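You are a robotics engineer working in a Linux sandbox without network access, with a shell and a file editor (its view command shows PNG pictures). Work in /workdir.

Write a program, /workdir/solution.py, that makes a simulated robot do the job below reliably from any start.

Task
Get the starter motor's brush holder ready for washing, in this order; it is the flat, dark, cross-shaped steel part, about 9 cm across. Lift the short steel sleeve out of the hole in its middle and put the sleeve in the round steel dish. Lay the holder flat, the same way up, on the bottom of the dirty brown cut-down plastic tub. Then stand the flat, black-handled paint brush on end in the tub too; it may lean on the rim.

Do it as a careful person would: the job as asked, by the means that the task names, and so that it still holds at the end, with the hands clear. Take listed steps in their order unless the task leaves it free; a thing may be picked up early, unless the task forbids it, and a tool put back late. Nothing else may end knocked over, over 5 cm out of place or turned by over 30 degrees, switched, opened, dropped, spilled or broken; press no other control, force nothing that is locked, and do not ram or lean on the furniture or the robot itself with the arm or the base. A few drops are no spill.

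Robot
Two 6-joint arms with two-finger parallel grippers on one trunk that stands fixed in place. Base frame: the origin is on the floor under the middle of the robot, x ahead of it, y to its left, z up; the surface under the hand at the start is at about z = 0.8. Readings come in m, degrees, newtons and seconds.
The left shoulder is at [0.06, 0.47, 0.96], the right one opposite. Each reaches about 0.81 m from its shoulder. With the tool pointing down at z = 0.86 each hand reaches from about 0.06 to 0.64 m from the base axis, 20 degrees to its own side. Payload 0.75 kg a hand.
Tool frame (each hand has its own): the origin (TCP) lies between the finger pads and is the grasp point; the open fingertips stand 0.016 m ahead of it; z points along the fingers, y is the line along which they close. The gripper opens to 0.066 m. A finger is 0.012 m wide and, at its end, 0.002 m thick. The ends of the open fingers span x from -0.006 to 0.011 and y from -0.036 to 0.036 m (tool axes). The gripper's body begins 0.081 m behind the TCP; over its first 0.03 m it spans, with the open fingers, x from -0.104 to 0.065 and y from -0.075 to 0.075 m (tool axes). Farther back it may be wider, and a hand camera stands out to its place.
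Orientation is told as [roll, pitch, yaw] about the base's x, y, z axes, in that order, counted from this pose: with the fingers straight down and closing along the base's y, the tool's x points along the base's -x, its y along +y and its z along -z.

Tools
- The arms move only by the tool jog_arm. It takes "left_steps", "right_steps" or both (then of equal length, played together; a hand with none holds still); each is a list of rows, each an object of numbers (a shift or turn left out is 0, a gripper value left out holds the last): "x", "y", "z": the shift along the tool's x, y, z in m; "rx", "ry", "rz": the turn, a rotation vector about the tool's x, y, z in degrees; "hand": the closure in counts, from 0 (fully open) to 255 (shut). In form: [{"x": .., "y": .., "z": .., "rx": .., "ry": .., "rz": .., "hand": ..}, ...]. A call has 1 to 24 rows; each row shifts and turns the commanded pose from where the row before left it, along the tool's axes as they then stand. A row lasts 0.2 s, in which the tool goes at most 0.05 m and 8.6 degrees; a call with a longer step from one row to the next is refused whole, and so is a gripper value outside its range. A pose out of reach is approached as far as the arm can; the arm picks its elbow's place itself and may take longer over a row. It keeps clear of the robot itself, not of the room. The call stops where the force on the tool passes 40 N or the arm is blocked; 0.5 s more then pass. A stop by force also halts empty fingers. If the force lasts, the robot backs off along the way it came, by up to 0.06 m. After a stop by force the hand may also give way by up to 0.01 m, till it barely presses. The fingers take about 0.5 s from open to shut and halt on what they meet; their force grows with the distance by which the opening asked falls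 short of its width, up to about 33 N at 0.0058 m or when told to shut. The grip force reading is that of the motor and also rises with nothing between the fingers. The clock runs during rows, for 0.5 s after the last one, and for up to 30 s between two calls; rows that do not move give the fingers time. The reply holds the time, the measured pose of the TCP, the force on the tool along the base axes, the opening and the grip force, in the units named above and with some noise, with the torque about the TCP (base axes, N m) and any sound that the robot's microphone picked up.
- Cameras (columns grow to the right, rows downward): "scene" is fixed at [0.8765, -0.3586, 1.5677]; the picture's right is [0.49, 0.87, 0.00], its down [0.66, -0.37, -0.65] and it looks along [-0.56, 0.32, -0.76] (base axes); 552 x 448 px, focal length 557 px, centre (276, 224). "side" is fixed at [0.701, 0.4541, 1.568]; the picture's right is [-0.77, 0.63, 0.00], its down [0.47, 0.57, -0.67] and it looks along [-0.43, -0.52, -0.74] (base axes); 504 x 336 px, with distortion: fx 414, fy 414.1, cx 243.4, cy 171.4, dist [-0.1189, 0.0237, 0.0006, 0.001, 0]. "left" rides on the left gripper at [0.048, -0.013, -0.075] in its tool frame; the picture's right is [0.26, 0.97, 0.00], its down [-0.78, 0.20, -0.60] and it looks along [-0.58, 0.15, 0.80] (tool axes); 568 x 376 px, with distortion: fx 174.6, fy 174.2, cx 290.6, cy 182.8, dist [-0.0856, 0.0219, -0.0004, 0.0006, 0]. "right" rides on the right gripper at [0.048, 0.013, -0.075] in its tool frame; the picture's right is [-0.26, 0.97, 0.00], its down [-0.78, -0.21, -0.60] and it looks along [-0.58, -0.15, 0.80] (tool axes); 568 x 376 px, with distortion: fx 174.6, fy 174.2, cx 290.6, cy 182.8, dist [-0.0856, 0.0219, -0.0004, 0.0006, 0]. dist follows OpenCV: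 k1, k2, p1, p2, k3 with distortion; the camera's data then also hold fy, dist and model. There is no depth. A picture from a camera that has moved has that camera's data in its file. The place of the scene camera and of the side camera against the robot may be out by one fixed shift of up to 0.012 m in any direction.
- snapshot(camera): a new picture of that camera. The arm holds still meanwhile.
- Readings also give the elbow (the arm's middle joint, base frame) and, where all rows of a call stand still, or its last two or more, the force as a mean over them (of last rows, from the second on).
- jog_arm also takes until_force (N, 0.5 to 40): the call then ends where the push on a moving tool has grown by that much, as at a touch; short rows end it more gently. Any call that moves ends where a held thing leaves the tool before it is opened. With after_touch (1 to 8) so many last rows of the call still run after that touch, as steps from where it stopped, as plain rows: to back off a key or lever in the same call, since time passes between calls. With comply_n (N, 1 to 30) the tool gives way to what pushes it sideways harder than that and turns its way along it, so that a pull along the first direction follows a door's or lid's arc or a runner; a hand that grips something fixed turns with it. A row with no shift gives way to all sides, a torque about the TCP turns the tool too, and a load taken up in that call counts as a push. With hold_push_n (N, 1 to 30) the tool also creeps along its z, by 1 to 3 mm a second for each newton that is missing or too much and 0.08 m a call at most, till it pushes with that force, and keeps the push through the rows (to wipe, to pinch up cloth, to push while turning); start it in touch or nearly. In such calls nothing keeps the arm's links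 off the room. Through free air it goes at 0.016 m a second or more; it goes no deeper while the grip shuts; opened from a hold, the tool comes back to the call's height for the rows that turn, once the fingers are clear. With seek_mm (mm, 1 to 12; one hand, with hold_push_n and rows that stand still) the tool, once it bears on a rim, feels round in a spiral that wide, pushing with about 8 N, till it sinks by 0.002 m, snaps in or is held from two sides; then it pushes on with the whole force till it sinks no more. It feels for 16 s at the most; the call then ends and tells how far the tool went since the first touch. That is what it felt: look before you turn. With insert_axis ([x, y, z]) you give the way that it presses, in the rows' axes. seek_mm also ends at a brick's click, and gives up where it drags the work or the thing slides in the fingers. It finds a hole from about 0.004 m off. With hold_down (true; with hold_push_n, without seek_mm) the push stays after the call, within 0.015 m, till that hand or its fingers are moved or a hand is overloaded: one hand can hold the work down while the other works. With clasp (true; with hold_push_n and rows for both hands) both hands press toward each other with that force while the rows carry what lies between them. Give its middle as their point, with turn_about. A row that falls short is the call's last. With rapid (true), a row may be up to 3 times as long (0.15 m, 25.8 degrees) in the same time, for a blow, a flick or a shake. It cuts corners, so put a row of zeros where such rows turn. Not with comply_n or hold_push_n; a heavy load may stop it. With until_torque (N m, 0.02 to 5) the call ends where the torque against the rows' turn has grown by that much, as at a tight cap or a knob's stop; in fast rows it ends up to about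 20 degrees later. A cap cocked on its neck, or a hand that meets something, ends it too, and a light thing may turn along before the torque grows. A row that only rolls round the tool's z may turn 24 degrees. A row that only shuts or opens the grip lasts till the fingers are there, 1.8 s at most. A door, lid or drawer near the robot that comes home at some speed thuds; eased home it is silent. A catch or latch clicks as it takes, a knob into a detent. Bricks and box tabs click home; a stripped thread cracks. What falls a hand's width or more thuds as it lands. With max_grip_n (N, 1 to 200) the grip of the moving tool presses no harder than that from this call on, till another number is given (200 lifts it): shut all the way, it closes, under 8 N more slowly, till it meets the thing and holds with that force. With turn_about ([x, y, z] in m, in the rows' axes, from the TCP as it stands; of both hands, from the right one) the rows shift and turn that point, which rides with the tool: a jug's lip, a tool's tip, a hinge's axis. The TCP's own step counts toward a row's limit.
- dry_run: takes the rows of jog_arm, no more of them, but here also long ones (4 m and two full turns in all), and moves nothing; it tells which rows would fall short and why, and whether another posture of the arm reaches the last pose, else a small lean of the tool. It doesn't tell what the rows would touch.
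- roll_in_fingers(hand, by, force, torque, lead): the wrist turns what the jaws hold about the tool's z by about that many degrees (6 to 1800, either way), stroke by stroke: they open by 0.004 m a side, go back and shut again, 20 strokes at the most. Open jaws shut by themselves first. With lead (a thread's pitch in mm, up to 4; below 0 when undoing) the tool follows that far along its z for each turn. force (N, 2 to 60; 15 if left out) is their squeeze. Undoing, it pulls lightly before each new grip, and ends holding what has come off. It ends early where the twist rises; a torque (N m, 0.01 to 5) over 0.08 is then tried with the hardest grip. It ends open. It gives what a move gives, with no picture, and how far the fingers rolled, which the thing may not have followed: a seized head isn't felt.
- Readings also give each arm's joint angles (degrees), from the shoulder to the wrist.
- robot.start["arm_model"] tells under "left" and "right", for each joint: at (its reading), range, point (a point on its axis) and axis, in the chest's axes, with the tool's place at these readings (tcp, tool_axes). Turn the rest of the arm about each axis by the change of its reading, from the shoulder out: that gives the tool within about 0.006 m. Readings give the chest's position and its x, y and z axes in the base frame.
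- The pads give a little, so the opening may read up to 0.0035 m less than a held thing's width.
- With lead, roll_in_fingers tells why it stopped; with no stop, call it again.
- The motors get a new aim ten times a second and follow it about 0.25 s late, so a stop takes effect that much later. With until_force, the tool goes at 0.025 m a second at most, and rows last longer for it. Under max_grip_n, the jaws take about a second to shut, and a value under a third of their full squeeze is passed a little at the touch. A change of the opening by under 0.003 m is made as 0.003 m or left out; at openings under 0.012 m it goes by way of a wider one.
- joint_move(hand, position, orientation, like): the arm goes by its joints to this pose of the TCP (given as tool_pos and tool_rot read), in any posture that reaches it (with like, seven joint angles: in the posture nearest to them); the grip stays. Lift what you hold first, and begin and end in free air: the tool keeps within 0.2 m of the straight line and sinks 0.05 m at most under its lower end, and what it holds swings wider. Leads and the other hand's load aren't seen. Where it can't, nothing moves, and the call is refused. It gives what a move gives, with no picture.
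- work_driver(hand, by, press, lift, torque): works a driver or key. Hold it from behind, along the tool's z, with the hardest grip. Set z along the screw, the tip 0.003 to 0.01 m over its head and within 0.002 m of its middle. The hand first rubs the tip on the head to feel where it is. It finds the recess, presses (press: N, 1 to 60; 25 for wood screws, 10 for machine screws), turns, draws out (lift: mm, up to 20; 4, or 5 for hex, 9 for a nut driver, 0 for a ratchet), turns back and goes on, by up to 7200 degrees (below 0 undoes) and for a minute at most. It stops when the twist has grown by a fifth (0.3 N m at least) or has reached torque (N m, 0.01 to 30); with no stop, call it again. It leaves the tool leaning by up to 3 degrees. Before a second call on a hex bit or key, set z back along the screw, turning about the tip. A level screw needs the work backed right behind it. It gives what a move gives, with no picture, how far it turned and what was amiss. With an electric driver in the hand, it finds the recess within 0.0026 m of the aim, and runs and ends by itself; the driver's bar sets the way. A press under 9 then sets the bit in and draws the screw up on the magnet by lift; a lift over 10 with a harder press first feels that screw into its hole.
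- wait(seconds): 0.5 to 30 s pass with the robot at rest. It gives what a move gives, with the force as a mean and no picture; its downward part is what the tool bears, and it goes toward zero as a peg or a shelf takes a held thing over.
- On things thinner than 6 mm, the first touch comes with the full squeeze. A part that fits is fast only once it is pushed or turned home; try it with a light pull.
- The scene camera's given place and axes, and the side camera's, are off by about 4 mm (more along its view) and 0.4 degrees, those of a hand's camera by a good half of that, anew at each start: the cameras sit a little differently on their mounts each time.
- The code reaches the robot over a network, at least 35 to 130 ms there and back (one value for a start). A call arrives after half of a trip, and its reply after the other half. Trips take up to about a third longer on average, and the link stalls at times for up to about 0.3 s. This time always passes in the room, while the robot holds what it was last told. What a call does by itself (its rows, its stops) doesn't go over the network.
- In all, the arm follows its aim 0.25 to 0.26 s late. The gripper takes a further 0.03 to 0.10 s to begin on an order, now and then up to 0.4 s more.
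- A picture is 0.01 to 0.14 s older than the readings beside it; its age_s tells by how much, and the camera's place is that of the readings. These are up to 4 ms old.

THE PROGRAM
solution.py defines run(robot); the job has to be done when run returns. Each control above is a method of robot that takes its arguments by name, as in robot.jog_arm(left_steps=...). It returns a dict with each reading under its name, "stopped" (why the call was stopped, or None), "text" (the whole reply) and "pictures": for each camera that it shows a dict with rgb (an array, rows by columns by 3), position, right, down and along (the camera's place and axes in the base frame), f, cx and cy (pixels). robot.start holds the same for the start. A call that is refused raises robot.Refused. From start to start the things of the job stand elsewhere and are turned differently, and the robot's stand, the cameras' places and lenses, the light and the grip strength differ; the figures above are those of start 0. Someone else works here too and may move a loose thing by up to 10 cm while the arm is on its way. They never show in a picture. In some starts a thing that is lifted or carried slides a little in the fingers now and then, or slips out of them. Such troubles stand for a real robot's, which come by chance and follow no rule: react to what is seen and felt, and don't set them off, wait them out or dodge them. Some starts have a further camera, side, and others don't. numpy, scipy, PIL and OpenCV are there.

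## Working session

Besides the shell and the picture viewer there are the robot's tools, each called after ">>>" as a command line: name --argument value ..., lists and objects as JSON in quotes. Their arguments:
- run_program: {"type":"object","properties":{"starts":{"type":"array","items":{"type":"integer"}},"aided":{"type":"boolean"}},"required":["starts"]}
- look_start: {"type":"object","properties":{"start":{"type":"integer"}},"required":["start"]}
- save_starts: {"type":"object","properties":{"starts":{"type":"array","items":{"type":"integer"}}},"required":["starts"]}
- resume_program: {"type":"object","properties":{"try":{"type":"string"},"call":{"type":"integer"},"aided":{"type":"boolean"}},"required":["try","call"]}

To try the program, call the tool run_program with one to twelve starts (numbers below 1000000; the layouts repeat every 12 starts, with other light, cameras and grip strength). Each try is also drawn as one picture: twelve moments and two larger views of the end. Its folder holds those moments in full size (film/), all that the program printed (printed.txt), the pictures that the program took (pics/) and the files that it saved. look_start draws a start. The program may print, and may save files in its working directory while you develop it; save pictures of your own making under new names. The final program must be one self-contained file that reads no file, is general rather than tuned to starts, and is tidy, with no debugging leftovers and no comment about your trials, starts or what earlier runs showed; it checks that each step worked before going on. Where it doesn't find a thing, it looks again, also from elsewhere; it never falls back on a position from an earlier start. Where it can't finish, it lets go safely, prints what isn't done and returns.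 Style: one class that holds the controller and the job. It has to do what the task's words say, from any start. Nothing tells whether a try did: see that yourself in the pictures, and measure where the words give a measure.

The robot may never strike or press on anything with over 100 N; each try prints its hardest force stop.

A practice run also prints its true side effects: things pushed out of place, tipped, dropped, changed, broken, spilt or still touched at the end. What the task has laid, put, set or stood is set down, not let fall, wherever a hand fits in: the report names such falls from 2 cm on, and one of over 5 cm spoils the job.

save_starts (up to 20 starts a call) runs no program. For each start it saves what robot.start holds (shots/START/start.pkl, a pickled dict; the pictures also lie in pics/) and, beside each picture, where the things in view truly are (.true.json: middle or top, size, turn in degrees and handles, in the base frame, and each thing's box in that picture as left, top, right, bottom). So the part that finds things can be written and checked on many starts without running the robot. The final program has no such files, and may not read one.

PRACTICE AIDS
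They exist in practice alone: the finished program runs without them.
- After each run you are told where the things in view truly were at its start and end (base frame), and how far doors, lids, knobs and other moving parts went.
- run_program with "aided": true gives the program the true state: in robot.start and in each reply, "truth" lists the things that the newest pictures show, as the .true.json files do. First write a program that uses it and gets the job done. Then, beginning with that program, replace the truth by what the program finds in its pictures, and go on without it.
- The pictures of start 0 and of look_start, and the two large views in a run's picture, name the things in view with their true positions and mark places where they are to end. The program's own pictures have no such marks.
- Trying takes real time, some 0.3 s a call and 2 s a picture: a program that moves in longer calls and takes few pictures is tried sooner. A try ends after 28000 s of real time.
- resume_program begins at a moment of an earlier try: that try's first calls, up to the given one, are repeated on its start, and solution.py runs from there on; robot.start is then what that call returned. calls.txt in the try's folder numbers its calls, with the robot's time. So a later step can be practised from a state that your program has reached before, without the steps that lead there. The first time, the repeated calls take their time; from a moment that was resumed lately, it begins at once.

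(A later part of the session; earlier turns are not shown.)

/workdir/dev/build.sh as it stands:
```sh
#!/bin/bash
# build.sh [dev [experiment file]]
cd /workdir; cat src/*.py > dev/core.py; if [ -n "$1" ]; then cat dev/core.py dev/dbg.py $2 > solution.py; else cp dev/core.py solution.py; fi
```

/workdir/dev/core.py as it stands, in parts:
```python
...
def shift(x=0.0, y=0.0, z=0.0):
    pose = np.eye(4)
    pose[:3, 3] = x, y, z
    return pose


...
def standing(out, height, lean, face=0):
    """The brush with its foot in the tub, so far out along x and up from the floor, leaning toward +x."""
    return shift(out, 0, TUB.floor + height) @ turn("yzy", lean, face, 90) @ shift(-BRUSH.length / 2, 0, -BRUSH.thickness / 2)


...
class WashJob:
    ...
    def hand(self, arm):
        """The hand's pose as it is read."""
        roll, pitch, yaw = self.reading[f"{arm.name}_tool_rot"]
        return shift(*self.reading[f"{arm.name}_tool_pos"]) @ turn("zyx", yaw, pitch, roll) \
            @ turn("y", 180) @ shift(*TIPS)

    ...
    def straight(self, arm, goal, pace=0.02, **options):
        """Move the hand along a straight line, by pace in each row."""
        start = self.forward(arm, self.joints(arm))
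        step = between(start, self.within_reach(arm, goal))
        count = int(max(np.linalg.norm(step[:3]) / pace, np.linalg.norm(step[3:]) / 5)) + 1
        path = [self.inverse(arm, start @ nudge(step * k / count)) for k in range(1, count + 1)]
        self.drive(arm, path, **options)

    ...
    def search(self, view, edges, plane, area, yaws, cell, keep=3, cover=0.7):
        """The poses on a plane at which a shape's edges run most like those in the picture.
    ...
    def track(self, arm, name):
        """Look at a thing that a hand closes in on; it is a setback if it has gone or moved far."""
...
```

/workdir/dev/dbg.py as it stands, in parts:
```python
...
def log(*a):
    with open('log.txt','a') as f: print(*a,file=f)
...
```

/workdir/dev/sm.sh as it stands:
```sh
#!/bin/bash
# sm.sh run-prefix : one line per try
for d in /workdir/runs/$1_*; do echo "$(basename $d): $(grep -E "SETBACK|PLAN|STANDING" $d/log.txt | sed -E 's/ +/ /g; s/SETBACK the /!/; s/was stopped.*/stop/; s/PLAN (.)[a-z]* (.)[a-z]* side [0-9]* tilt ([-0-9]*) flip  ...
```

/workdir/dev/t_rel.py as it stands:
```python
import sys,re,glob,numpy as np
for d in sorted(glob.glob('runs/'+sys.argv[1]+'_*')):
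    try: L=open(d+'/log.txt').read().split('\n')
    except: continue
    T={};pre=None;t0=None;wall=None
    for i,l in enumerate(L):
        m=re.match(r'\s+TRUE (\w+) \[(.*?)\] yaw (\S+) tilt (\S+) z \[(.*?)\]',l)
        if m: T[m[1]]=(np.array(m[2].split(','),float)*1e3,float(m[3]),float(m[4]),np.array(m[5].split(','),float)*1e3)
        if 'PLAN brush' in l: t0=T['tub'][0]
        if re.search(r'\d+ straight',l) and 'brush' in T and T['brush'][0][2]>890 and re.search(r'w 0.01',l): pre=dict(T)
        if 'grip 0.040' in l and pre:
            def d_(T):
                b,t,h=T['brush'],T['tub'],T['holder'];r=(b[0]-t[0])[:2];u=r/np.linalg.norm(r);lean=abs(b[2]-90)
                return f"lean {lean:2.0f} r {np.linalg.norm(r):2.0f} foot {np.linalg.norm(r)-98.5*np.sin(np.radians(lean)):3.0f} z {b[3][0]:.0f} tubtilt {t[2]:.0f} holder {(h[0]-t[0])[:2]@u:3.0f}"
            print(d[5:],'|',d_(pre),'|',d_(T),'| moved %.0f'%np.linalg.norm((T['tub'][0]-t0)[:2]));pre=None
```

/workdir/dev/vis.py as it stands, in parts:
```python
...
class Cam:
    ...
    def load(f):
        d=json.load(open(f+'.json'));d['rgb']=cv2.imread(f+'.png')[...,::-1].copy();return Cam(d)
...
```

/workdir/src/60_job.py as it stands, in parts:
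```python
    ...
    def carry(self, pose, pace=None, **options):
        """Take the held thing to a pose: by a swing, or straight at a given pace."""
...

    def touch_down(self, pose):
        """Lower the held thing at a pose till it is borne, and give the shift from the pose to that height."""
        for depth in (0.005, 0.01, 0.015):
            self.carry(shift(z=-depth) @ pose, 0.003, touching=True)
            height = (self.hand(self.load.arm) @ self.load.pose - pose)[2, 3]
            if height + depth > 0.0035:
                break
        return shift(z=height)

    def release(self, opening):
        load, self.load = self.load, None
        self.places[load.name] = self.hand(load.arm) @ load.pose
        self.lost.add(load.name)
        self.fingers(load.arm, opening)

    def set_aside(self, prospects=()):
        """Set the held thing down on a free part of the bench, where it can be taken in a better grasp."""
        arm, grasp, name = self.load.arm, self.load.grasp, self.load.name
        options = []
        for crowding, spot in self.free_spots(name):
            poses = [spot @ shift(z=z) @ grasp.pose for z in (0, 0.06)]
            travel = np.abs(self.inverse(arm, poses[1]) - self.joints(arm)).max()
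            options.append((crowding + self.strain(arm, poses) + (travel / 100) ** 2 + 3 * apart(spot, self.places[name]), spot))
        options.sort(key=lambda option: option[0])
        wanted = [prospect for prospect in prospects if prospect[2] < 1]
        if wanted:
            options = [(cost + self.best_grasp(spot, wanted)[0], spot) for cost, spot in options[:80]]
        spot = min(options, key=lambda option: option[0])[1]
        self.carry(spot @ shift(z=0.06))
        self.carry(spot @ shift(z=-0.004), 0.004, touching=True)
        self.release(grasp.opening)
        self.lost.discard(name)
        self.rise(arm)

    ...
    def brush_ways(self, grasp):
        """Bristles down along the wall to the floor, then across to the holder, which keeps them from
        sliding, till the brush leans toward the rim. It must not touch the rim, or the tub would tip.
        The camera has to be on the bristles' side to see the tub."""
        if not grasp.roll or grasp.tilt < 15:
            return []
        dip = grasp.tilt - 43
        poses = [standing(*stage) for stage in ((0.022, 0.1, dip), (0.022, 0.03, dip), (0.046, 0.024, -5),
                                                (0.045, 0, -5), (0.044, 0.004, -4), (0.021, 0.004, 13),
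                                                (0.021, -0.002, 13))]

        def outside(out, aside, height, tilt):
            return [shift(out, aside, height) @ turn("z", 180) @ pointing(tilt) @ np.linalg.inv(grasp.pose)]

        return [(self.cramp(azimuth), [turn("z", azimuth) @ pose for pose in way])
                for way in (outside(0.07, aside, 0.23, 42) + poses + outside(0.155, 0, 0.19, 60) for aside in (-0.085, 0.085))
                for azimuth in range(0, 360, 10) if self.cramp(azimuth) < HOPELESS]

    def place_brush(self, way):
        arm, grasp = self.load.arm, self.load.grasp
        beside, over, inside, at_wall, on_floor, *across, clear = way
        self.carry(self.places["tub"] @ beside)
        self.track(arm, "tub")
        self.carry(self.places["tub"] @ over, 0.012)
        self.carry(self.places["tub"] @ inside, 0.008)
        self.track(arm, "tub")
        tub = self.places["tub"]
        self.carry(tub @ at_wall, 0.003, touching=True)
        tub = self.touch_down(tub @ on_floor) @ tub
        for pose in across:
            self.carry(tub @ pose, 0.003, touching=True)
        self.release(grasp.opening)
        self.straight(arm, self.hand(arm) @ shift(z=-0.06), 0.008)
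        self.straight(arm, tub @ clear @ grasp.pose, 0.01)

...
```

View /tmp/m.png

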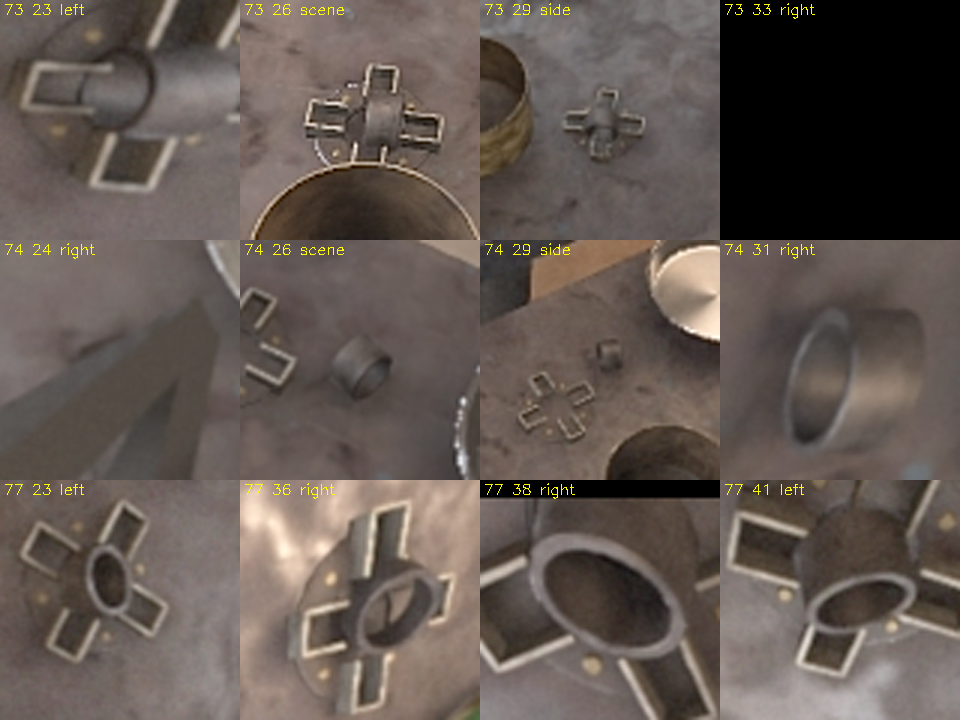

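```bash
cd /workdir && for d in runs/01[67]_*; do echo -n "${d#runs/}: "; for t in sleeve holder; do grep "TRUE $t" $d/log.txt | awk '{for(i=1;i<=NF;i++) if($i=="tilt") printf "%s ",$(i+1)}' | cut -c1-60 | tr -d '\n'; echo -n " | "; done; grep NOTE $d/log.txt | awk '{printf "%s ",$NF}' | cut -c1-70; done
```

```text
016_start60: 0 0 1 1 4 0  | 0 0 0 0 0 0 0 2 1 3 3 0 0 0 0 0  | -1.8 -1.5 -2.1 -2.0 -1.2 -0.6 
016_start61: 0 1 1 0 2 0  | 0 0 1 1 3 3 2 2 1 0 2 0  | -0.1 -0.7 -1.1 -1.9 1.4 2.5 
016_start62: 0 0 0 1 2 0 0 0 0  | 0 0 0 0 0 0 0 0 0 0 1 0 3 3 3 3 0 0 0 0  | -4.1 -4.3 -4.5 -4.3 -3.7 -3.0 
016_start63: 0 1 1 2 1 0  | 0 1 1 1 3 4 3 1 2 0  | -5.2 -3.9 -3.3 -3.8 -0.6 0.1 
016_start64: 0 0 0 0 2 0 0  | 0 0 0 0 1 1 2 1 3 3 2 0 0  | -0.5 1.1 0.6 1.0 0.4 0.1 
016_start65: 0 0 0 1 1 1 0  | 0 0 0 1 1 2 2 5 5 2 0 0  | -1.5 -0.9 -2.0 -1.8 -3.2 -4.0 
016_start66: 0 0 1 1 1 0 0  | 0 0 1 1 0 0 0 1 1 1 1 1 1 1 0 6 0  | 1.8 -0.1 0.6 0.1 5.9 6.8 
016_start67: 0 0 0 0 5 1 0  | 0 0 1 2 5 4 5 5 4 0 0 0  | -3.2 -1.3 -1.2 -1.2 -2.1 -1.9 
016_start68: 0 0 0 0 2 0 0  | 0 0 0 0 0 0 0 1 1 4 4 4 0 3 3 0 0 0 0  | 0.6 0.8 -2.2 -2.1 -1.6 -0.5 -1.4 -1.2 -1.2 0.6 4.1 4.9 
016_start69: 0 0 0 1 1 0 1  | 0 1 1 5 2 1 1 0 0 0 3 0 0 0 0  | -7.6 -5.2 -5.1 -5.8 -3.1 -2.4 4.1 5.4 5.5 5.3 7.2 7.2 
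016_start70: 0 0 0 0 3 1 1  | 0 0 0 0 1 2 5 6 1 2 0 0 0 0 0 1 1  | -0.2 0.5 -0.1 0.5 2.2 6.8 6.2 
016_start71: 0 0 0 1 2 0 0  | 0 0 0 0 0 0 0 1 1 1 1 1 0 0 3 0  | 0.1 -1.2 -1.0 0.8 2.9 3.7 
017_start63: 0 1 2 2 0 0  | 0 1 3 4 4 5 5 1 0  | -4.2 -2.5 -2.3 0.2 -1.0 3.2 3.8 
017_start65: 0 0 1 1 1 1 0  | 0 0 1 1 2 1 0 1 0 0 0  | -1.8 -2.0 -2.1 -1.9 -1.8 -1.1 -0.9 0.8 0.9 
017_start66: 0 0 0 1 1 0  | 0 0 0 0 0 0 0 1 1 1 1 5 4 2 0 0 0 0 0  | -0.2 1.6 1.8 4.0 3.9 8.6 9.4 -8.1 -7.5 -7.0 -5.9 -5.6 -2.4 -1.7 
017_start68: 0 0 0 2 1 0  | 0 0 2 2 1 1 0 1 0 0 0 0  | -1.1 -1.6 -1.3 -0.4 -0.2 1.0 1.5 
017_start69: 0 1 1 1 0 0  | 0 1 5 8 6 6 6 1 0  | -6.3 -4.3 -4.9 -4.6 -4.3 -4.0 -3.3 -2.7 
017_start71: 0 1 1 1 2 1 0  | 0 0 0 1 0 0 1 2 1 1 3 4 4 0 0  | -2.4 -4.4 -5.2 -4.4 -4.1 -1.9 -1.3 
```

```bash
cd /workdir && cat > dev/t_acr.py <<'E'
import sys,re,glob,numpy as np
np.set_printoptions(precision=1,suppress=True,linewidth=200)
for d in sorted(glob.glob('runs/'+sys.argv[1]+'_*')):
    L=open(d+'/log.txt').read().split('\n');prev=None;q=None
    for l in L:
        m=re.search(r'straight.*err \[(.*?)\].* q \[(.*?)\] F \[(.*?)\]',l)
        if m: q=np.array(m[2].split(),float);ez=float(m[1].split()[2])
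        m=re.search(r'NOTE foot r (\S+) z (\S+) az (\S+) lean (\S+) \| centre err \[(.*?)\] lean err (\S+)',l)
        if m:
            cur=(float(m[4]),np.array(m[5].split(),float),float(m[6]),q)
            if prev and prev[0]<0 and cur[0]>9:
                a=np.radians(float(m[3]));e=cur[1]-prev[1]
                print(d[5:],'dlean %4.1f dz %4.1f dr %4.1f ez %4.1f'%(cur[2]-prev[2],e[2],e[:2]@[np.cos(a),np.sin(a)],ez),'q',prev[3],'dq',q-prev[3])
            prev=cur
E
python dev/t_acr.py '01[67]'
```

```text
016_start60 dlean  0.8 dz  3.1 dr  1.8 ez -0.5 q [ 31.  30.  81.  55.  35. -77.] dq [ -5.  -2.  18.  50.   6. -52.]
016_start61 dlean  3.3 dz  4.6 dr  0.4 ez  6.9 q [  22.   23.   99.   85.   42. -109.] dq [ -5.   4.  12.  30.  17. -32.]
016_start62 dlean  0.6 dz  2.6 dr  7.4 ez -0.4 q [ 52.  18. 101. -60.  29.  78.] dq [  6.  -2.  17. -54.  10.  57.]
016_start63 dlean  3.2 dz  2.2 dr -0.9 ez  3.7 q [ 60.  32.  77. -54.  54.  88.] dq [  7.   0.  12. -29.   6.  30.]
016_start64 dlean -0.6 dz  2.0 dr -0.4 ez -2.9 q [ 55.  38.  66. -44.  40.  61.] dq [  5.  -5.  22. -52.  -3.  54.]
016_start65 dlean -1.4 dz -6.4 dr  0.9 ez -0.5 q [ 56.  21.  96. -58.  39.  86.] dq [  7.  -1.  14. -39.   9.  42.]
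016_start66 dlean  5.8 dz  7.9 dr -1.7 ez 10.0 q [ 35.  25.  88.  49.  36. -67.] dq [ -6.  -5.  19.  53.   3. -55.]
016_start67 dlean -0.9 dz  0.3 dr  4.2 ez -0.1 q [ 25.  25.  88.  58.  50. -87.] dq [ -7.   0.  14.  32.   7. -34.]
016_start68 dlean  0.5 dz  0.3 dr  0.5 ez  1.8 q [ 28.  31.  84.  71.  30. -85.] dq [ -4.  -1.  17.  51.  14. -52.]
016_start68 dlean  3.5 dz  2.4 dr  0.4 ez  6.5 q [ 28.  31.  78.  54.  42. -74.] dq [ -6.  -3.  18.  43.   4. -45.]
016_start69 dlean  2.7 dz  3.5 dr  3.6 ez  1.1 q [ 28.  33.  76.  55.  44. -69.] dq [ -4.  -4.  20.  42.   2. -45.]
016_start69 dlean  1.9 dz  4.5 dr  3.5 ez  4.2 q [ 27.  34.  73.  54.  55. -75.] dq [ -6.  -4.  18.  32.   1. -33.]
016_start70 dlean  4.6 dz  2.5 dr  1.4 ez  7.2 q [  20.   23.  105.   99.   49. -120.] dq [ -4.   6.   9.  22.  22. -24.]
016_start71 dlean  2.1 dz  5.2 dr  4.2 ez  8.7 q [ 57.  42.  60. -50.  48.  72.] dq [  5.  -4.  20. -40.   0.  42.]
017_start63 dlean  4.2 dz  2.9 dr -2.1 ez  0.1 q [ 31.  29.  83.  54.  46. -79.] dq [ -5.  -2.  13.  32.   2. -32.]
017_start65 dlean  1.7 dz -3.4 dr -2.1 ez  0.7 q [ 60.  32.  78. -54.  62.  95.] dq [  6.   2.   7. -20.   5.  20.]
017_start66 dlean  4.7 dz  6.5 dr -4.4 ez  4.1 q [ 32.  29.  79.  50.  48. -74.] dq [ -5.  -2.  15.  33.   0. -33.]
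017_start66 dlean  3.2 dz  4.2 dr -4.5 ez  0.7 q [ 31.  25.  89.  59.  45. -86.] dq [ -5.  -1.  12.  32.   4. -32.]
017_start68 dlean  1.2 dz  0.9 dr -4.6 ez -1.5 q [ 28.  30.  87.  78.  29. -92.] dq [ -3.   0.  12.  43.  12. -44.]
017_start69 dlean  0.7 dz  3.4 dr  1.1 ez -0.4 q [ 28.  33.  76.  57.  44. -72.] dq [ -3.  -3.  16.  36.  -1. -37.]
017_start71 dlean  2.2 dz  4.9 dr -1.4 ez  0.8 q [ 54.  37.  70. -49.  37.  66.] dq [  4.  -3.  16. -47.  -2.  47.]
```

```bash
cd /workdir && python - <<'E'
p='src/60_job.py';s=open(p).read()
old=s[s.index("        poses = [standing(*stage) for stage"):s.index("        def outside(")]
s=s.replace(old,'''        poses = [standing(*stage) for stage in ((0.022, 0.1, dip), (0.022, 0.03, dip), (0.046, 0.024, -5),
                                                (0.045, 0, -5), (0.033, 0, 4), (0.021, 0, 13))]

''')
old=s[s.index("        beside, over, inside, at_wall"):s.index("        self.release(grasp.opening)\n        self.straight(arm, self.hand(arm) @ shift(z=-0.06)")]
s=s.replace(old,'''        beside, over, inside, at_wall, *footholds, clear = way
        self.carry(self.places["tub"] @ beside)
        self.track(arm, "tub")
        self.carry(self.places["tub"] @ over, 0.012)
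        self.carry(self.places["tub"] @ inside, 0.008)
        self.track(arm, "tub")
        self.carry(self.places["tub"] @ at_wall, 0.003, touching=True)
        tub = self.touch_down(self.places["tub"], footholds[0])
        for last, foothold in zip(footholds, footholds[1:]):
            for pose in (last, foothold):
                self.carry(tub @ shift(z=0.005) @ pose, 0.003, touching=True)
            tub = self.touch_down(tub, foothold)
''')
old=s[s.index("    def touch_down("):s.index("    def release(")]
s=s.replace(old,'''    def touch_down(self, place, pose):
        """Lower the held thing to a pose on a place till it is borne; gives the place at the height that was felt."""
        for depth in (0.005, 0.01, 0.015):
            self.carry(shift(z=-depth) @ place @ pose, 0.003, touching=True)
            height = (self.hand(self.load.arm) @ self.load.pose - place @ pose)[2, 3]
            if height + depth > 0.003:
                break
        return shift(z=height) @ place

''')
open(p,'w').write(s)
E
dev/build.sh dev
```

```text
(no output)
```

>>> run_program --starts '[78,79,80,81,82,83,84,85,86,87,88,89]' --aided true

```text
start 78: the program ran to its end; ended at 196 s after 96 calls; force stops 0; side effects: none; picture: runs/019_start78/film.png
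truly, at the start (base frame, m): keeper sleeve middle [0.36, -0.05, 0.809], turned -90.0 degrees; dish top [0.34, 0.155, 0.814], turned 54.0 degrees; brush holder middle [0.36, -0.05, 0.806], turned -90.0 degrees; wash tub top [0.5, -0.03, 0.804], turned -90.0 degrees; paint brush middle [0.361, -0.272, 0.806], turned 32.0 degrees; cut-down tub middle [0.5, -0.03, 0.837], turned -90.0 degrees; steel parts dish middle [0.34, 0.155, 0.821], turned 54.0 degrees; scrap of emery cloth middle [0.612, -0.215, 0.806], its own corners [[0.596, -0.172, 0.805], [0.592, -0.257, 0.807], [0.629, -0.258, 0.806], [0.632, -0.174, 0.807]], 94% lying open; carbon brush middle [0.64, -0.272, 0.811], turned 10.0 degrees; starter armature middle [0.691, -0.11, 0.834], turned -131.0 degrees; carbon brush middle [0.628, -0.308, 0.811], turned -80.0 degrees; solenoid plunger middle [0.672, -0.205, 0.813], turned -80.0 degrees; taped carton middle [0.655, 0.013, 0.818], turned -89.0 degrees
truly, at the end (base frame, m): keeper sleeve middle [0.337, 0.154, 0.823], turned -81.0 degrees; dish top [0.34, 0.155, 0.814], turned 54.0 degrees; brush holder middle [0.505, -0.025, 0.81], turned -60.0 degrees; wash tub top [0.498, -0.034, 0.804], turned -90.0 degrees; paint brush middle [0.486, -0.079, 0.902], turned 76.0 degrees; cut-down tub middle [0.498, -0.034, 0.837], turned -90.0 degrees; steel parts dish middle [0.34, 0.155, 0.821], turned 54.0 degrees; tester switch middle [0.618, 0.482, 0.824], turned to -17.9 degrees (shut -18.0, open 18.0); carbon brush middle [0.628, -0.308, 0.811], turned -80.0 degrees; scrap of emery cloth middle [0.612, -0.215, 0.806], its own corners [[0.596, -0.172, 0.805], [0.592, -0.257, 0.807], [0.629, -0.258, 0.806], [0.632, -0.174, 0.807]], 94% lying open; carbon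 brush middle [0.64, -0.272, 0.811], turned 10.0 degrees
truly, parts that move: centre plate turns from 0 (shut) to 360 (open) degrees: 0 at the start, 0 to 0 on the way, 0 at the end; shift fork turns from 0 (shut) to 22 (open) degrees: -0 at the start, -0 to -0 on the way, -0 at the end; drive pinion slides from 0 (shut) to 15 (open) mm: -0 at the start, -0 to -0 on the way, -0 at the end; spring coil slides from 0 (shut) to 5 (open) mm: 0 at the start, 0 to 0 on the way, 0 at the end; tester switch turns from -18 (shut) to 18 (open) degrees: -17.9 at the start, -17.9 to -17.9 on the way, -17.9 at the end
Setback: the brush has to be taken in another grasp.

start 79: the program ran to its end; ended at 159 s after 77 calls; force stops 0; side effects: none; picture: runs/019_start79/film.png
truly, at the start (base frame, m): keeper sleeve middle [0.36, -0.1, 0.809], turned -90.0 degrees; dish top [0.393, 0.114, 0.814], turned 24.0 degrees; brush holder middle [0.36, -0.1, 0.806], turned -90.0 degrees; wash tub top [0.5, -0.08, 0.804], turned -90.0 degrees; paint brush middle [0.372, -0.276, 0.806], turned -81.0 degrees; cut-down tub middle [0.5, -0.08, 0.837], turned -90.0 degrees; steel parts dish middle [0.393, 0.114, 0.821], turned 24.0 degrees; scrap of emery cloth middle [0.612, -0.265, 0.806], its own corners [[0.596, -0.222, 0.805], [0.592, -0.307, 0.807], [0.629, -0.308, 0.806], [0.632, -0.224, 0.807]], 94% lying open; carbon brush middle [0.628, -0.358, 0.811], turned -80.0 degrees; carbon brush middle [0.64, -0.322, 0.811], turned 10.0 degrees; starter armature middle [0.691, -0.16, 0.834], turned -131.0 degrees; solenoid plunger middle [0.672, -0.255, 0.813], turned -80.0 degrees; shift fork middle [0.717, -0.138, 0.868], turned to -0.0 degrees (shut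 0.0, open 22.0); centre plate middle [0.707, -0.141, 0.839], turned to 0.0 degrees (shut 0.0, open 360.0)
truly, at the end (base frame, m): keeper sleeve middle [0.395, 0.115, 0.823], turned -28.0 degrees; dish top [0.393, 0.114, 0.814], turned 24.0 degrees; brush holder middle [0.51, -0.064, 0.81], turned -80.0 degrees; wash tub top [0.501, -0.075, 0.804], turned -91.0 degrees; paint brush middle [0.481, -0.125, 0.898], turned 84.0 degrees; cut-down tub middle [0.501, -0.075, 0.837], turned -91.0 degrees; steel parts dish middle [0.393, 0.114, 0.821], turned 24.0 degrees; carbon brush middle [0.628, -0.358, 0.811], turned -80.0 degrees; scrap of emery cloth middle [0.612, -0.265, 0.806], its own corners [[0.596, -0.222, 0.805], [0.592, -0.307, 0.807], [0.629, -0.308, 0.806], [0.632, -0.224, 0.807]], 94% lying open; carbon brush middle [0.64, -0.322, 0.811], turned 10.0 degrees
truly, parts that move: shift fork turns from 0 (shut) to 22 (open) degrees: -0 at the start, -0 to -0 on the way, -0 at the end; centre plate turns from 0 (shut) to 360 (open) degrees: 0 at the start, 0 to 0 on the way, 0 at the end; drive pinion slides from 0 (shut) to 15 (open) mm: -0 at the start, -0 to -0 on the way, -0 at the end; tester switch turns from -18 (shut) to 18 (open) degrees: -17.9 at the start, -17.9 to -17.9 on the way, -17.9 at the end; spring coil slides from 0 (shut) to 5 (open) mm: 0 at the start, 0 to 0 on the way, 0 at the end; spray trigger turns from 0 (shut) to 16 (open) degrees: -0 at the start, -0 to -0 on the way, -0 at the end

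start 80: the program ran to its end; ended at 164 s after 80 calls; force stops 0; side effects: none; picture: runs/019_start80/film.png
truly, at the start (base frame, m): keeper sleeve middle [0.46, 0.0, 0.809], turned -90.0 degrees; dish top [0.525, 0.21, 0.814], turned -122.0 degrees; brush holder middle [0.46, 0.0, 0.806], turned -90.0 degrees; wash tub top [0.584, -0.056, 0.804], turned -9.0 degrees; paint brush middle [0.469, -0.269, 0.806], turned -174.0 degrees; cut-down tub middle [0.584, -0.056, 0.837], turned -9.0 degrees; steel parts dish middle [0.525, 0.21, 0.821], turned -122.0 degrees
truly, at the end (base frame, m): keeper sleeve middle [0.524, 0.209, 0.823], turned -56.0 degrees; dish top [0.525, 0.21, 0.814], turned -122.0 degrees; brush holder middle [0.59, -0.045, 0.81], turned -69.0 degrees; wash tub top [0.581, -0.056, 0.804], turned -15.0 degrees; paint brush middle [0.554, -0.098, 0.9], turned 87.0 degrees; cut-down tub middle [0.581, -0.056, 0.837], turned -15.0 degrees; steel parts dish middle [0.525, 0.21, 0.821], turned -122.0 degrees
truly, parts that move: centre plate turns from 0 (shut) to 360 (open) degrees: 0 at the start, 0 to 0 on the way, 0 at the end; shift fork turns from 0 (shut) to 22 (open) degrees: -0 at the start, -0 to -0 on the way, -0 at the end; drive pinion slides from 0 (shut) to 15 (open) mm: -0 at the start, -0 to -0 on the way, -0 at the end; spring coil slides from 0 (shut) to 5 (open) mm: 0 at the start, 0 to 0 on the way, 0 at the end

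start 81: the program ran to its end; ended at 157 s after 79 calls; force stops 0; side effects: none; picture: runs/019_start81/film.png
truly, at the start (base frame, m): keeper sleeve middle [0.41, -0.05, 0.809], turned -90.0 degrees; dish top [0.517, 0.22, 0.814], turned -38.0 degrees; brush holder middle [0.41, -0.05, 0.806], turned -90.0 degrees; wash tub top [0.55, -0.03, 0.804], turned -90.0 degrees; paint brush middle [0.432, -0.306, 0.806], turned -43.0 degrees; cut-down tub middle [0.55, -0.03, 0.837], turned -90.0 degrees; steel parts dish middle [0.517, 0.22, 0.821], turned -38.0 degrees; scrap of emery cloth middle [0.662, -0.215, 0.806], its own corners [[0.646, -0.172, 0.805], [0.642, -0.257, 0.807], [0.679, -0.258, 0.806], [0.682, -0.174, 0.807]], 94% lying open
truly, at the end (base frame, m): keeper sleeve middle [0.515, 0.218, 0.823], turned -61.0 degrees; dish top [0.517, 0.22, 0.814], turned -38.0 degrees; brush holder middle [0.553, -0.003, 0.81], turned -61.0 degrees; wash tub top [0.548, -0.017, 0.804], turned -97.0 degrees; paint brush middle [0.527, -0.058, 0.901], turned 74.0 degrees; cut-down tub middle [0.548, -0.017, 0.837], turned -97.0 degrees; steel parts dish middle [0.517, 0.22, 0.821], turned -38.0 degrees
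truly, parts that move: centre plate turns from 0 (shut) to 360 (open) degrees: 0 at the start, 0 to 0 on the way, 0 at the end; shift fork turns from 0 (shut) to 22 (open) degrees: -0 at the start, -0 to -0 on the way, -0 at the end; drive pinion slides from 0 (shut) to 15 (open) mm: -0 at the start, -0 to -0 on the way, -0 at the end; tester switch turns from -18 (shut) to 18 (open) degrees: -17.9 at the start, -17.9 to -17.9 on the way, -17.9 at the end; spring coil slides from 0 (shut) to 5 (open) mm: 0 at the start, 0 to 0 on the way, 0 at the end

start 82: the program ran to its end; ended at 173 s after 83 calls; force stops 0; side effects: none; picture: runs/019_start82/film.png
truly, at the start (base frame, m): keeper sleeve middle [0.41, -0.05, 0.809], turned -90.0 degrees; dish top [0.448, 0.187, 0.814], turned 129.0 degrees; brush holder middle [0.41, -0.05, 0.806], turned -90.0 degrees; wash tub top [0.518, -0.106, 0.804], turned 1.0 degrees; paint brush middle [0.419, -0.274, 0.806], turned 32.0 degrees; cut-down tub middle [0.518, -0.106, 0.837], turned 1.0 degrees; steel parts dish middle [0.448, 0.187, 0.821], turned 129.0 degrees
truly, at the end (base frame, m): keeper sleeve middle [0.448, 0.184, 0.823], turned -60.0 degrees; dish top [0.448, 0.187, 0.814], turned 129.0 degrees; brush holder middle [0.517, -0.086, 0.81], turned -61.0 degrees; wash tub top [0.505, -0.092, 0.804], turned -2.0 degrees; paint brush middle [0.458, -0.075, 0.901], turned -6.0 degrees; cut-down tub middle [0.505, -0.092, 0.837], turned -2.0 degrees; steel parts dish middle [0.448, 0.187, 0.821], turned 129.0 degrees; tester switch middle [0.668, 0.482, 0.824], turned to -17.9 degrees (shut -18.0, open 18.0)
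truly, parts that move: centre plate turns from 0 (shut) to 360 (open) degrees: 0 at the start, 0 to 0 on the way, 0 at the end; shift fork turns from 0 (shut) to 22 (open) degrees: -0 at the start, -0 to -0 on the way, -0 at the end; drive pinion slides from 0 (shut) to 15 (open) mm: -0 at the start, -0 to -0 on the way, -0 at the end; tester switch turns from -18 (shut) to 18 (open) degrees: -17.9 at the start, -17.9 to -17.9 on the way, -17.9 at the end; spring coil slides from 0 (shut) to 5 (open) mm: 0 at the start, 0 to 0 on the way, 0 at the end

start 83: the program ran to its end; ended at 158 s after 79 calls; force stops 0; side effects: none; picture: runs/019_start83/film.png
truly, at the start (base frame, m): keeper sleeve middle [0.41, 0.0, 0.809], turned -90.0 degrees; dish top [0.345, 0.269, 0.814], turned 178.0 degrees; brush holder middle [0.41, 0.0, 0.806], turned -90.0 degrees; wash tub top [0.55, 0.02, 0.804], turned -90.0 degrees; paint brush middle [0.386, -0.168, 0.806], turned -56.0 degrees; cut-down tub middle [0.55, 0.02, 0.837], turned -90.0 degrees; steel parts dish middle [0.345, 0.269, 0.821], turned 178.0 degrees
truly, at the end (base frame, m): keeper sleeve middle [0.344, 0.267, 0.823], turned -82.0 degrees; dish top [0.345, 0.269, 0.814], turned 178.0 degrees; brush holder middle [0.549, 0.004, 0.81], turned -46.0 degrees; wash tub top [0.54, 0.014, 0.804], turned -89.0 degrees; paint brush middle [0.492, 0.003, 0.902], turned 12.0 degrees; cut-down tub middle [0.54, 0.014, 0.837], turned -89.0 degrees; steel parts dish middle [0.345, 0.269, 0.821], turned 178.0 degrees
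truly, parts that move: centre plate turns from 0 (shut) to 360 (open) degrees: 0 at the start, 0 to 0 on the way, 0 at the end; shift fork turns from 0 (shut) to 22 (open) degrees: -0 at the start, -0 to -0 on the way, -0 at the end; drive pinion slides from 0 (shut) to 15 (open) mm: -0 at the start, -0 to -0 on the way, -0 at the end; tester switch turns from -18 (shut) to 18 (open) degrees: -17.9 at the start, -17.9 to -17.9 on the way, -17.9 at the end; spring coil slides from 0 (shut) to 5 (open) mm: 0 at the start, 0 to 0 on the way, 0 at the end; spray trigger turns from 0 (shut) to 16 (open) degrees: -0 at the start, -0 to -0 on the way, -0 at the end

start 84: the program ran to its end; ended at 158 s after 78 calls; force stops 0; side effects: none; picture: runs/019_start84/film.png
truly, at the start (base frame, m): keeper sleeve middle [0.41, -0.05, 0.809], turned -90.0 degrees; dish top [0.421, 0.183, 0.814], turned -64.0 degrees; brush holder middle [0.41, -0.05, 0.806], turned -90.0 degrees; wash tub top [0.55, -0.03, 0.804], turned -90.0 degrees; paint brush middle [0.438, -0.294, 0.806], turned -6.0 degrees; cut-down tub middle [0.55, -0.03, 0.837], turned -90.0 degrees; steel parts dish middle [0.421, 0.183, 0.821], turned -64.0 degrees; scrap of emery cloth middle [0.662, -0.215, 0.806], its own corners [[0.646, -0.172, 0.805], [0.642, -0.257, 0.807], [0.679, -0.258, 0.806], [0.682, -0.174, 0.807]], 94% lying open
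truly, at the end (base frame, m): keeper sleeve middle [0.422, 0.181, 0.823], turned -60.0 degrees; dish top [0.421, 0.183, 0.814], turned -64.0 degrees; brush holder middle [0.56, -0.014, 0.81], turned -72.0 degrees; wash tub top [0.552, -0.027, 0.804], turned -92.0 degrees; paint brush middle [0.529, -0.073, 0.899], turned 66.0 degrees; cut-down tub middle [0.552, -0.027, 0.837], turned -92.0 degrees; steel parts dish middle [0.421, 0.183, 0.821], turned -64.0 degrees
truly, parts that move: centre plate turns from 0 (shut) to 360 (open) degrees: 0 at the start, 0 to 0 on the way, 0 at the end; shift fork turns from 0 (shut) to 22 (open) degrees: -0 at the start, -0 to -0 on the way, -0 at the end; drive pinion slides from 0 (shut) to 15 (open) mm: -0 at the start, -0 to -0 on the way, -0 at the end; spring coil slides from 0 (shut) to 5 (open) mm: 0 at the start, 0 to 0 on the way, 0 at the end; spray trigger turns from 0 (shut) to 16 (open) degrees: -0 at the start, -0 to -0 on the way, -0 at the end

start 85: the program ran to its end; ended at 165 s after 79 calls; force stops 0; side effects: none; picture: runs/019_start85/film.png
truly, at the start (base frame, m): keeper sleeve middle [0.41, -0.1, 0.809], turned -90.0 degrees; dish top [0.46, 0.146, 0.814], turned -27.0 degrees; brush holder middle [0.41, -0.1, 0.806], turned -90.0 degrees; wash tub top [0.532, -0.088, 0.804], turned -91.0 degrees; paint brush middle [0.525, -0.329, 0.806], turned 136.0 degrees; cut-down tub middle [0.532, -0.088, 0.837], turned -91.0 degrees; steel parts dish middle [0.46, 0.146, 0.821], turned -27.0 degrees
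truly, at the end (base frame, m): keeper sleeve middle [0.458, 0.145, 0.823], turned -80.0 degrees; dish top [0.46, 0.146, 0.814], turned -27.0 degrees; brush holder middle [0.538, -0.087, 0.81], turned -67.0 degrees; wash tub top [0.529, -0.098, 0.804], turned -91.0 degrees; paint brush middle [0.509, -0.145, 0.9], turned 69.0 degrees; cut-down tub middle [0.529, -0.098, 0.837], turned -91.0 degrees; steel parts dish middle [0.46, 0.146, 0.821], turned -27.0 degrees
truly, parts that move: centre plate turns from 0 (shut) to 360 (open) degrees: 0 at the start, 0 to 0 on the way, 0 at the end; shift fork turns from 0 (shut) to 22 (open) degrees: -0 at the start, -0 to -0 on the way, -0 at the end; drive pinion slides from 0 (shut) to 15 (open) mm: -0 at the start, -0 to -0 on the way, -0 at the end; tester switch turns from -18 (shut) to 18 (open) degrees: -17.9 at the start, -17.9 to -17.9 on the way, -17.9 at the end; spring coil slides from 0 (shut) to 5 (open) mm: 0 at the start, 0 to 0 on the way, 0 at the end

start 86: the program ran to its end; ended at 163 s after 78 calls; force stops 0; side effects: none; picture: runs/019_start86/film.png
truly, at the start (base frame, m): keeper sleeve middle [0.36, -0.1, 0.809], turned -90.0 degrees; dish top [0.332, 0.104, 0.814], turned -26.0 degrees; brush holder middle [0.36, -0.1, 0.806], turned -90.0 degrees; wash tub top [0.5, -0.08, 0.804], turned -90.0 degrees; paint brush middle [0.349, -0.359, 0.806], turned 153.0 degrees; cut-down tub middle [0.5, -0.08, 0.837], turned -90.0 degrees; steel parts dish middle [0.332, 0.104, 0.821], turned -26.0 degrees; scrap of emery cloth middle [0.612, -0.265, 0.806], its own corners [[0.596, -0.222, 0.805], [0.592, -0.307, 0.807], [0.629, -0.308, 0.806], [0.632, -0.224, 0.807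]], 94% lying open; carbon brush middle [0.64, -0.322, 0.811], turned 10.0 degrees; carbon brush middle [0.628, -0.358, 0.811], turned -80.0 degrees; starter armature middle [0.691, -0.16, 0.834], turned -131.0 degrees; solenoid plunger middle [0.671, -0.255, 0.813], turned -80.0 degrees; taped carton middle [0.655, -0.037, 0.818], turned -89.0 degrees
truly, at the end (base frame, m): keeper sleeve middle [0.338, 0.107, 0.823], turned -30.0 degrees; dish top [0.332, 0.104, 0.814], turned -26.0 degrees; brush holder middle [0.515, -0.077, 0.81], turned -69.0 degrees; wash tub top [0.503, -0.08, 0.804], turned -86.0 degrees; paint brush middle [0.453, -0.073, 0.901], turned -8.0 degrees; cut-down tub middle [0.502, -0.08, 0.837], turned -86.0 degrees; steel parts dish middle [0.332, 0.104, 0.821], turned -26.0 degrees; tester switch middle [0.618, 0.432, 0.824], turned to -17.9 degrees (shut -18.0, open 18.0); carbon brush middle [0.628, -0.358, 0.811], turned -80.0 degrees; scrap of emery cloth middle [0.612, -0.265, 0.806], its own corners [[0.596, -0.222, 0.805], [0.592, -0.307, 0.807], [0.629, -0.308, 0.806], [0.632, -0.224, 0.807]], 94% lying open; carbon brush middle [0.64, -0.322, 0.811], turned 10.0 degrees
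truly, parts that move: tester switch turns from -18 (shut) to 18 (open) degrees: -17.9 at the start, -17.9 to -17.9 on the way, -17.9 at the end; centre plate turns from 0 (shut) to 360 (open) degrees: 0 at the start, 0 to 0 on the way, 0 at the end; shift fork turns from 0 (shut) to 22 (open) degrees: -0 at the start, -0 to -0 on the way, -0 at the end; drive pinion slides from 0 (shut) to 15 (open) mm: -0 at the start, -0 to -0 on the way, -0 at the end; spring coil slides from 0 (shut) to 5 (open) mm: 0 at the start, 0 to 0 on the way, 0 at the end; spray trigger turns from 0 (shut) to 16 (open) degrees: -0 at the start, -0 to -0 on the way, -0 at the end

start 87: the program ran to its end; ended at 163 s after 80 calls; force stops 0; side effects: none; picture: runs/019_start87/film.png
truly, at the start (base frame, m): keeper sleeve middle [0.36, -0.05, 0.809], turned -90.0 degrees; dish top [0.436, 0.213, 0.814], turned 16.0 degrees; brush holder middle [0.36, -0.05, 0.806], turned -90.0 degrees; wash tub top [0.5, -0.03, 0.804], turned -90.0 degrees; paint brush middle [0.313, -0.278, 0.806], turned -156.0 degrees; cut-down tub middle [0.5, -0.03, 0.837], turned -90.0 degrees; steel parts dish middle [0.436, 0.213, 0.821], turned 16.0 degrees; scrap of emery cloth middle [0.612, -0.215, 0.806], its own corners [[0.596, -0.172, 0.805], [0.592, -0.257, 0.807], [0.629, -0.258, 0.806], [0.632, -0.174, 0.807]], 94% lying open; starter armature middle [0.691, -0.11, 0.834], turned -131.0 degrees; carbon brush middle [0.64, -0.272, 0.811], turned 10.0 degrees; carbon brush middle [0.628, -0.308, 0.811], turned -80.0 degrees; solenoid plunger middle [0.672, -0.205, 0.813], turned -80.0 degrees; taped carton middle [0.655, 0.013, 0.818], turned -89.0 degrees; shift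 fork middle [0.717, -0.088, 0.868], turned to -0.0 degrees (shut 0.0, open 22.0); centre plate middle [0.707, -0.091, 0.839], turned to 0.0 degrees (shut 0.0, open 360.0)
truly, at the end (base frame, m): keeper sleeve middle [0.438, 0.21, 0.823], turned -58.0 degrees; dish top [0.436, 0.213, 0.814], turned 16.0 degrees; brush holder middle [0.504, -0.035, 0.81], turned -59.0 degrees; wash tub top [0.495, -0.045, 0.804], turned -90.0 degrees; paint brush middle [0.486, -0.094, 0.901], turned 77.0 degrees; cut-down tub middle [0.495, -0.045, 0.837], turned -90.0 degrees; steel parts dish middle [0.436, 0.213, 0.821], turned 16.0 degrees; tester switch middle [0.618, 0.482, 0.824], turned to -17.9 degrees (shut -18.0, open 18.0); carbon brush middle [0.628, -0.308, 0.811], turned -80.0 degrees; scrap of emery cloth middle [0.612, -0.215, 0.806], its own corners [[0.596, -0.172, 0.805], [0.592, -0.257, 0.807], [0.629, -0.258, 0.806], [0.632, -0.174, 0.807]], 94% lying open; carbon brush middle [0.64, -0.272, 0.811], turned 10.0 degrees
truly, parts that move: shift fork turns from 0 (shut) to 22 (open) degrees: -0 at the start, -0 to -0 on the way, -0 at the end; centre plate turns from 0 (shut) to 360 (open) degrees: 0 at the start, 0 to 0 on the way, 0 at the end; drive pinion slides from 0 (shut) to 15 (open) mm: -0 at the start, -0 to -0 on the way, -0 at the end; tester switch turns from -18 (shut) to 18 (open) degrees: -17.9 at the start, -17.9 to -17.9 on the way, -17.9 at the end; spring coil slides from 0 (shut) to 5 (open) mm: 0 at the start, 0 to 0 on the way, 0 at the end

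start 88: the program ran to its end; ended at 163 s after 79 calls; force stops 0; side effects: none; picture: runs/019_start88/film.png
truly, at the start (base frame, m): keeper sleeve middle [0.41, 0.0, 0.809], turned -90.0 degrees; dish top [0.383, 0.245, 0.814], turned 50.0 degrees; brush holder middle [0.41, 0.0, 0.806], turned -90.0 degrees; wash tub top [0.55, 0.02, 0.804], turned -90.0 degrees; paint brush middle [0.496, -0.145, 0.806], turned -24.0 degrees; cut-down tub middle [0.55, 0.02, 0.837], turned -90.0 degrees; steel parts dish middle [0.383, 0.245, 0.821], turned 50.0 degrees
truly, at the end (base frame, m): keeper sleeve middle [0.383, 0.243, 0.823], turned -58.0 degrees; dish top [0.383, 0.245, 0.814], turned 50.0 degrees; brush holder middle [0.551, 0.012, 0.81], turned -116.0 degrees; wash tub top [0.537, 0.013, 0.804], turned -88.0 degrees; paint brush middle [0.497, -0.014, 0.902], turned 30.0 degrees; cut-down tub middle [0.537, 0.013, 0.837], turned -88.0 degrees; steel parts dish middle [0.383, 0.245, 0.821], turned 50.0 degrees
truly, parts that move: centre plate turns from 0 (shut) to 360 (open) degrees: 0 at the start, 0 to 0 on the way, 0 at the end; shift fork turns from 0 (shut) to 22 (open) degrees: -0 at the start, -0 to -0 on the way, -0 at the end; drive pinion slides from 0 (shut) to 15 (open) mm: -0 at the start, -0 to -0 on the way, -0 at the end; spring coil slides from 0 (shut) to 5 (open) mm: 0 at the start, 0 to 0 on the way, 0 at the end

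start 89: the program ran to its end; ended at 197 s after 101 calls; force stops 0; side effects: none; picture: runs/019_start89/film.png
truly, at the start (base frame, m): keeper sleeve middle [0.36, -0.1, 0.809], turned -90.0 degrees; dish top [0.352, 0.123, 0.814], turned -78.0 degrees; brush holder middle [0.36, -0.1, 0.806], turned -90.0 degrees; wash tub top [0.5, -0.08, 0.804], turned -90.0 degrees; paint brush middle [0.441, -0.352, 0.806], turned 62.0 degrees; cut-down tub middle [0.5, -0.08, 0.837], turned -90.0 degrees; steel parts dish middle [0.352, 0.123, 0.821], turned -78.0 degrees
truly, at the end (base frame, m): keeper sleeve middle [0.35, 0.12, 0.823], turned -78.0 degrees; dish top [0.352, 0.123, 0.814], turned -78.0 degrees; brush holder middle [0.504, -0.057, 0.81], turned -70.0 degrees; wash tub top [0.497, -0.07, 0.804], turned -84.0 degrees; paint brush middle [0.49, -0.119, 0.901], turned 80.0 degrees; cut-down tub middle [0.497, -0.07, 0.837], turned -84.0 degrees; steel parts dish middle [0.352, 0.123, 0.821], turned -78.0 degrees; tester switch middle [0.618, 0.432, 0.824], turned to -17.9 degrees (shut -18.0, open 18.0); carbon brush middle [0.628, -0.358, 0.811], turned -80.0 degrees; scrap of emery cloth middle [0.612, -0.265, 0.806], its own corners [[0.596, -0.222, 0.805], [0.592, -0.307, 0.807], [0.629, -0.308, 0.806], [0.632, -0.224, 0.807]], 94% lying open; carbon brush middle [0.64, -0.322, 0.811], turned 10.0 degrees
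truly, parts that move: centre plate turns from 0 (shut) to 360 (open) degrees: 0 at the start, 0 to 0 on the way, 0 at the end; shift fork turns from 0 (shut) to 22 (open) degrees: -0 at the start, -0 to -0 on the way, -0 at the end; drive pinion slides from 0 (shut) to 15 (open) mm: -0 at the start, -0 to -0 on the way, -0 at the end; tester switch turns from -18 (shut) to 18 (open) degrees: -17.9 at the start, -17.9 to -17.9 on the way, -17.9 at the end; spring coil slides from 0 (shut) to 5 (open) mm: 0 at the start, 0 to 0 on the way, 0 at the end; spray trigger turns from 0 (shut) to 16 (open) degrees: -0 at the start, -0 to -0 on the way, -0 at the end
Setback: the right arm was stopped: stopped in row 7 (right hand): the held thing left the tool; the commanded pose is now the measured one.
Setback: the holder slipped out of the fingers.
```

```bash
cd /workdir && dev/sm.sh 019 260; python dev/t_rel.py 019
```

```text
019_start78: sl20f0(0.02,0.00);hr30f1(0.01,0.13);br17f0(0.12,inf);!brush has to be taken in another grasp;br35f1(0.17,0.27);L9q1.34;
019_start79: sr28f0(0.01,0.44);hr26f1(0.01,0.03);br35f1(0.02,0.42);L15q1.54;
019_start80: sl28f0(0.09,0.01);hr30f1(0.42,3.91);br17f1(0.28,2.17);L13q1.31;
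019_start81: sl28f0(0.15,0.01);hr30f1(0.01,3.10);br35f1(0.03,0.50);L12q1.34;
019_start82: sl28f0(0.05,0.01);hr26f1(0.01,0.04);br17f1(1.56,0.46);L17q1.39;
019_start83: sl20f0(0.03,0.01);hl30f1(0.02,4.32);br35f1(0.01,3.46);L14q1.38;
019_start84: sl20f0(0.12,0.00);hr30f1(0.01,1.45);br35f1(0.18,0.47);L13q1.46;
019_start85: sl36f0(0.78,0.21);hr30f1(0.01,0.05);br26f1(0.18,0.37);L21q1.35;
019_start86: sr28f0(0.01,0.02);hr26f1(0.01,0.03);br35f1(0.02,0.28);L18q1.46;
019_start87: sl20f0(0.05,0.00);hr30f1(0.01,0.23);br35f1(0.03,0.40);L15q1.45;
019_start88: sl20f0(0.01,0.01);hl30f1(0.02,1.48);br35f1(0.02,1.34);L15q1.40;
019_start89: sl28f0(0.05,0.01);hr26f1(0.01,0.03);!right arm stop;!holder slipped out of the fingers;hr26f1(0.01,0.02);br35f1(0.10,0.35);L15q1.42;
019_start78 | lean  8 r 45 foot  32 z 804 tubtilt 0 holder -10 | lean  9 r 47 foot  31 z 804 tubtilt 0 holder -10 | moved 4
019_start79 | lean 15 r 40 foot  15 z 807 tubtilt 0 holder -14 | lean 22 r 53 foot  17 z 802 tubtilt 0 holder -13 | moved 2
019_start80 | lean 10 r 42 foot  25 z 803 tubtilt 0 holder -14 | lean 15 r 49 foot  24 z 801 tubtilt 0 holder -14 | moved 5
019_start81 | lean 13 r 46 foot  23 z 805 tubtilt 0 holder -13 | lean 13 r 46 foot  23 z 805 tubtilt 0 holder -16 | moved 4
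019_start82 | lean  7 r 42 foot  30 z 803 tubtilt 0 holder  -6 | lean 13 r 48 foot  26 z 803 tubtilt 0 holder  -8 | moved 19
019_start83 | lean  5 r 39 foot  30 z 804 tubtilt 0 holder  -6 | lean 12 r 49 foot  29 z 804 tubtilt 0 holder  -7 | moved 12
019_start84 | lean 17 r 47 foot  18 z 804 tubtilt 0 holder -15 | lean 19 r 51 foot  19 z 803 tubtilt 0 holder -15 | moved 4
019_start85 | lean  9 r 39 foot  24 z 804 tubtilt 0 holder -13 | lean 17 r 51 foot  22 z 803 tubtilt 0 holder -13 | moved 12
019_start86 | lean 10 r 45 foot  28 z 803 tubtilt 0 holder -11 | lean 13 r 49 foot  27 z 804 tubtilt 0 holder -11 | moved 2
019_start87 | lean  7 r 37 foot  25 z 804 tubtilt 0 holder  -9 | lean 15 r 50 foot  24 z 804 tubtilt 0 holder -11 | moved 16
019_start88 | lean  6 r 39 foot  29 z 803 tubtilt 0 holder  -9 | lean 11 r 49 foot  30 z 803 tubtilt 0 holder  -9 | moved 14
019_start89 | lean 12 r 48 foot  27 z 803 tubtilt 0 holder -14 | lean 14 r 49 foot  26 z 804 tubtilt 0 holder -14 | moved 10
```

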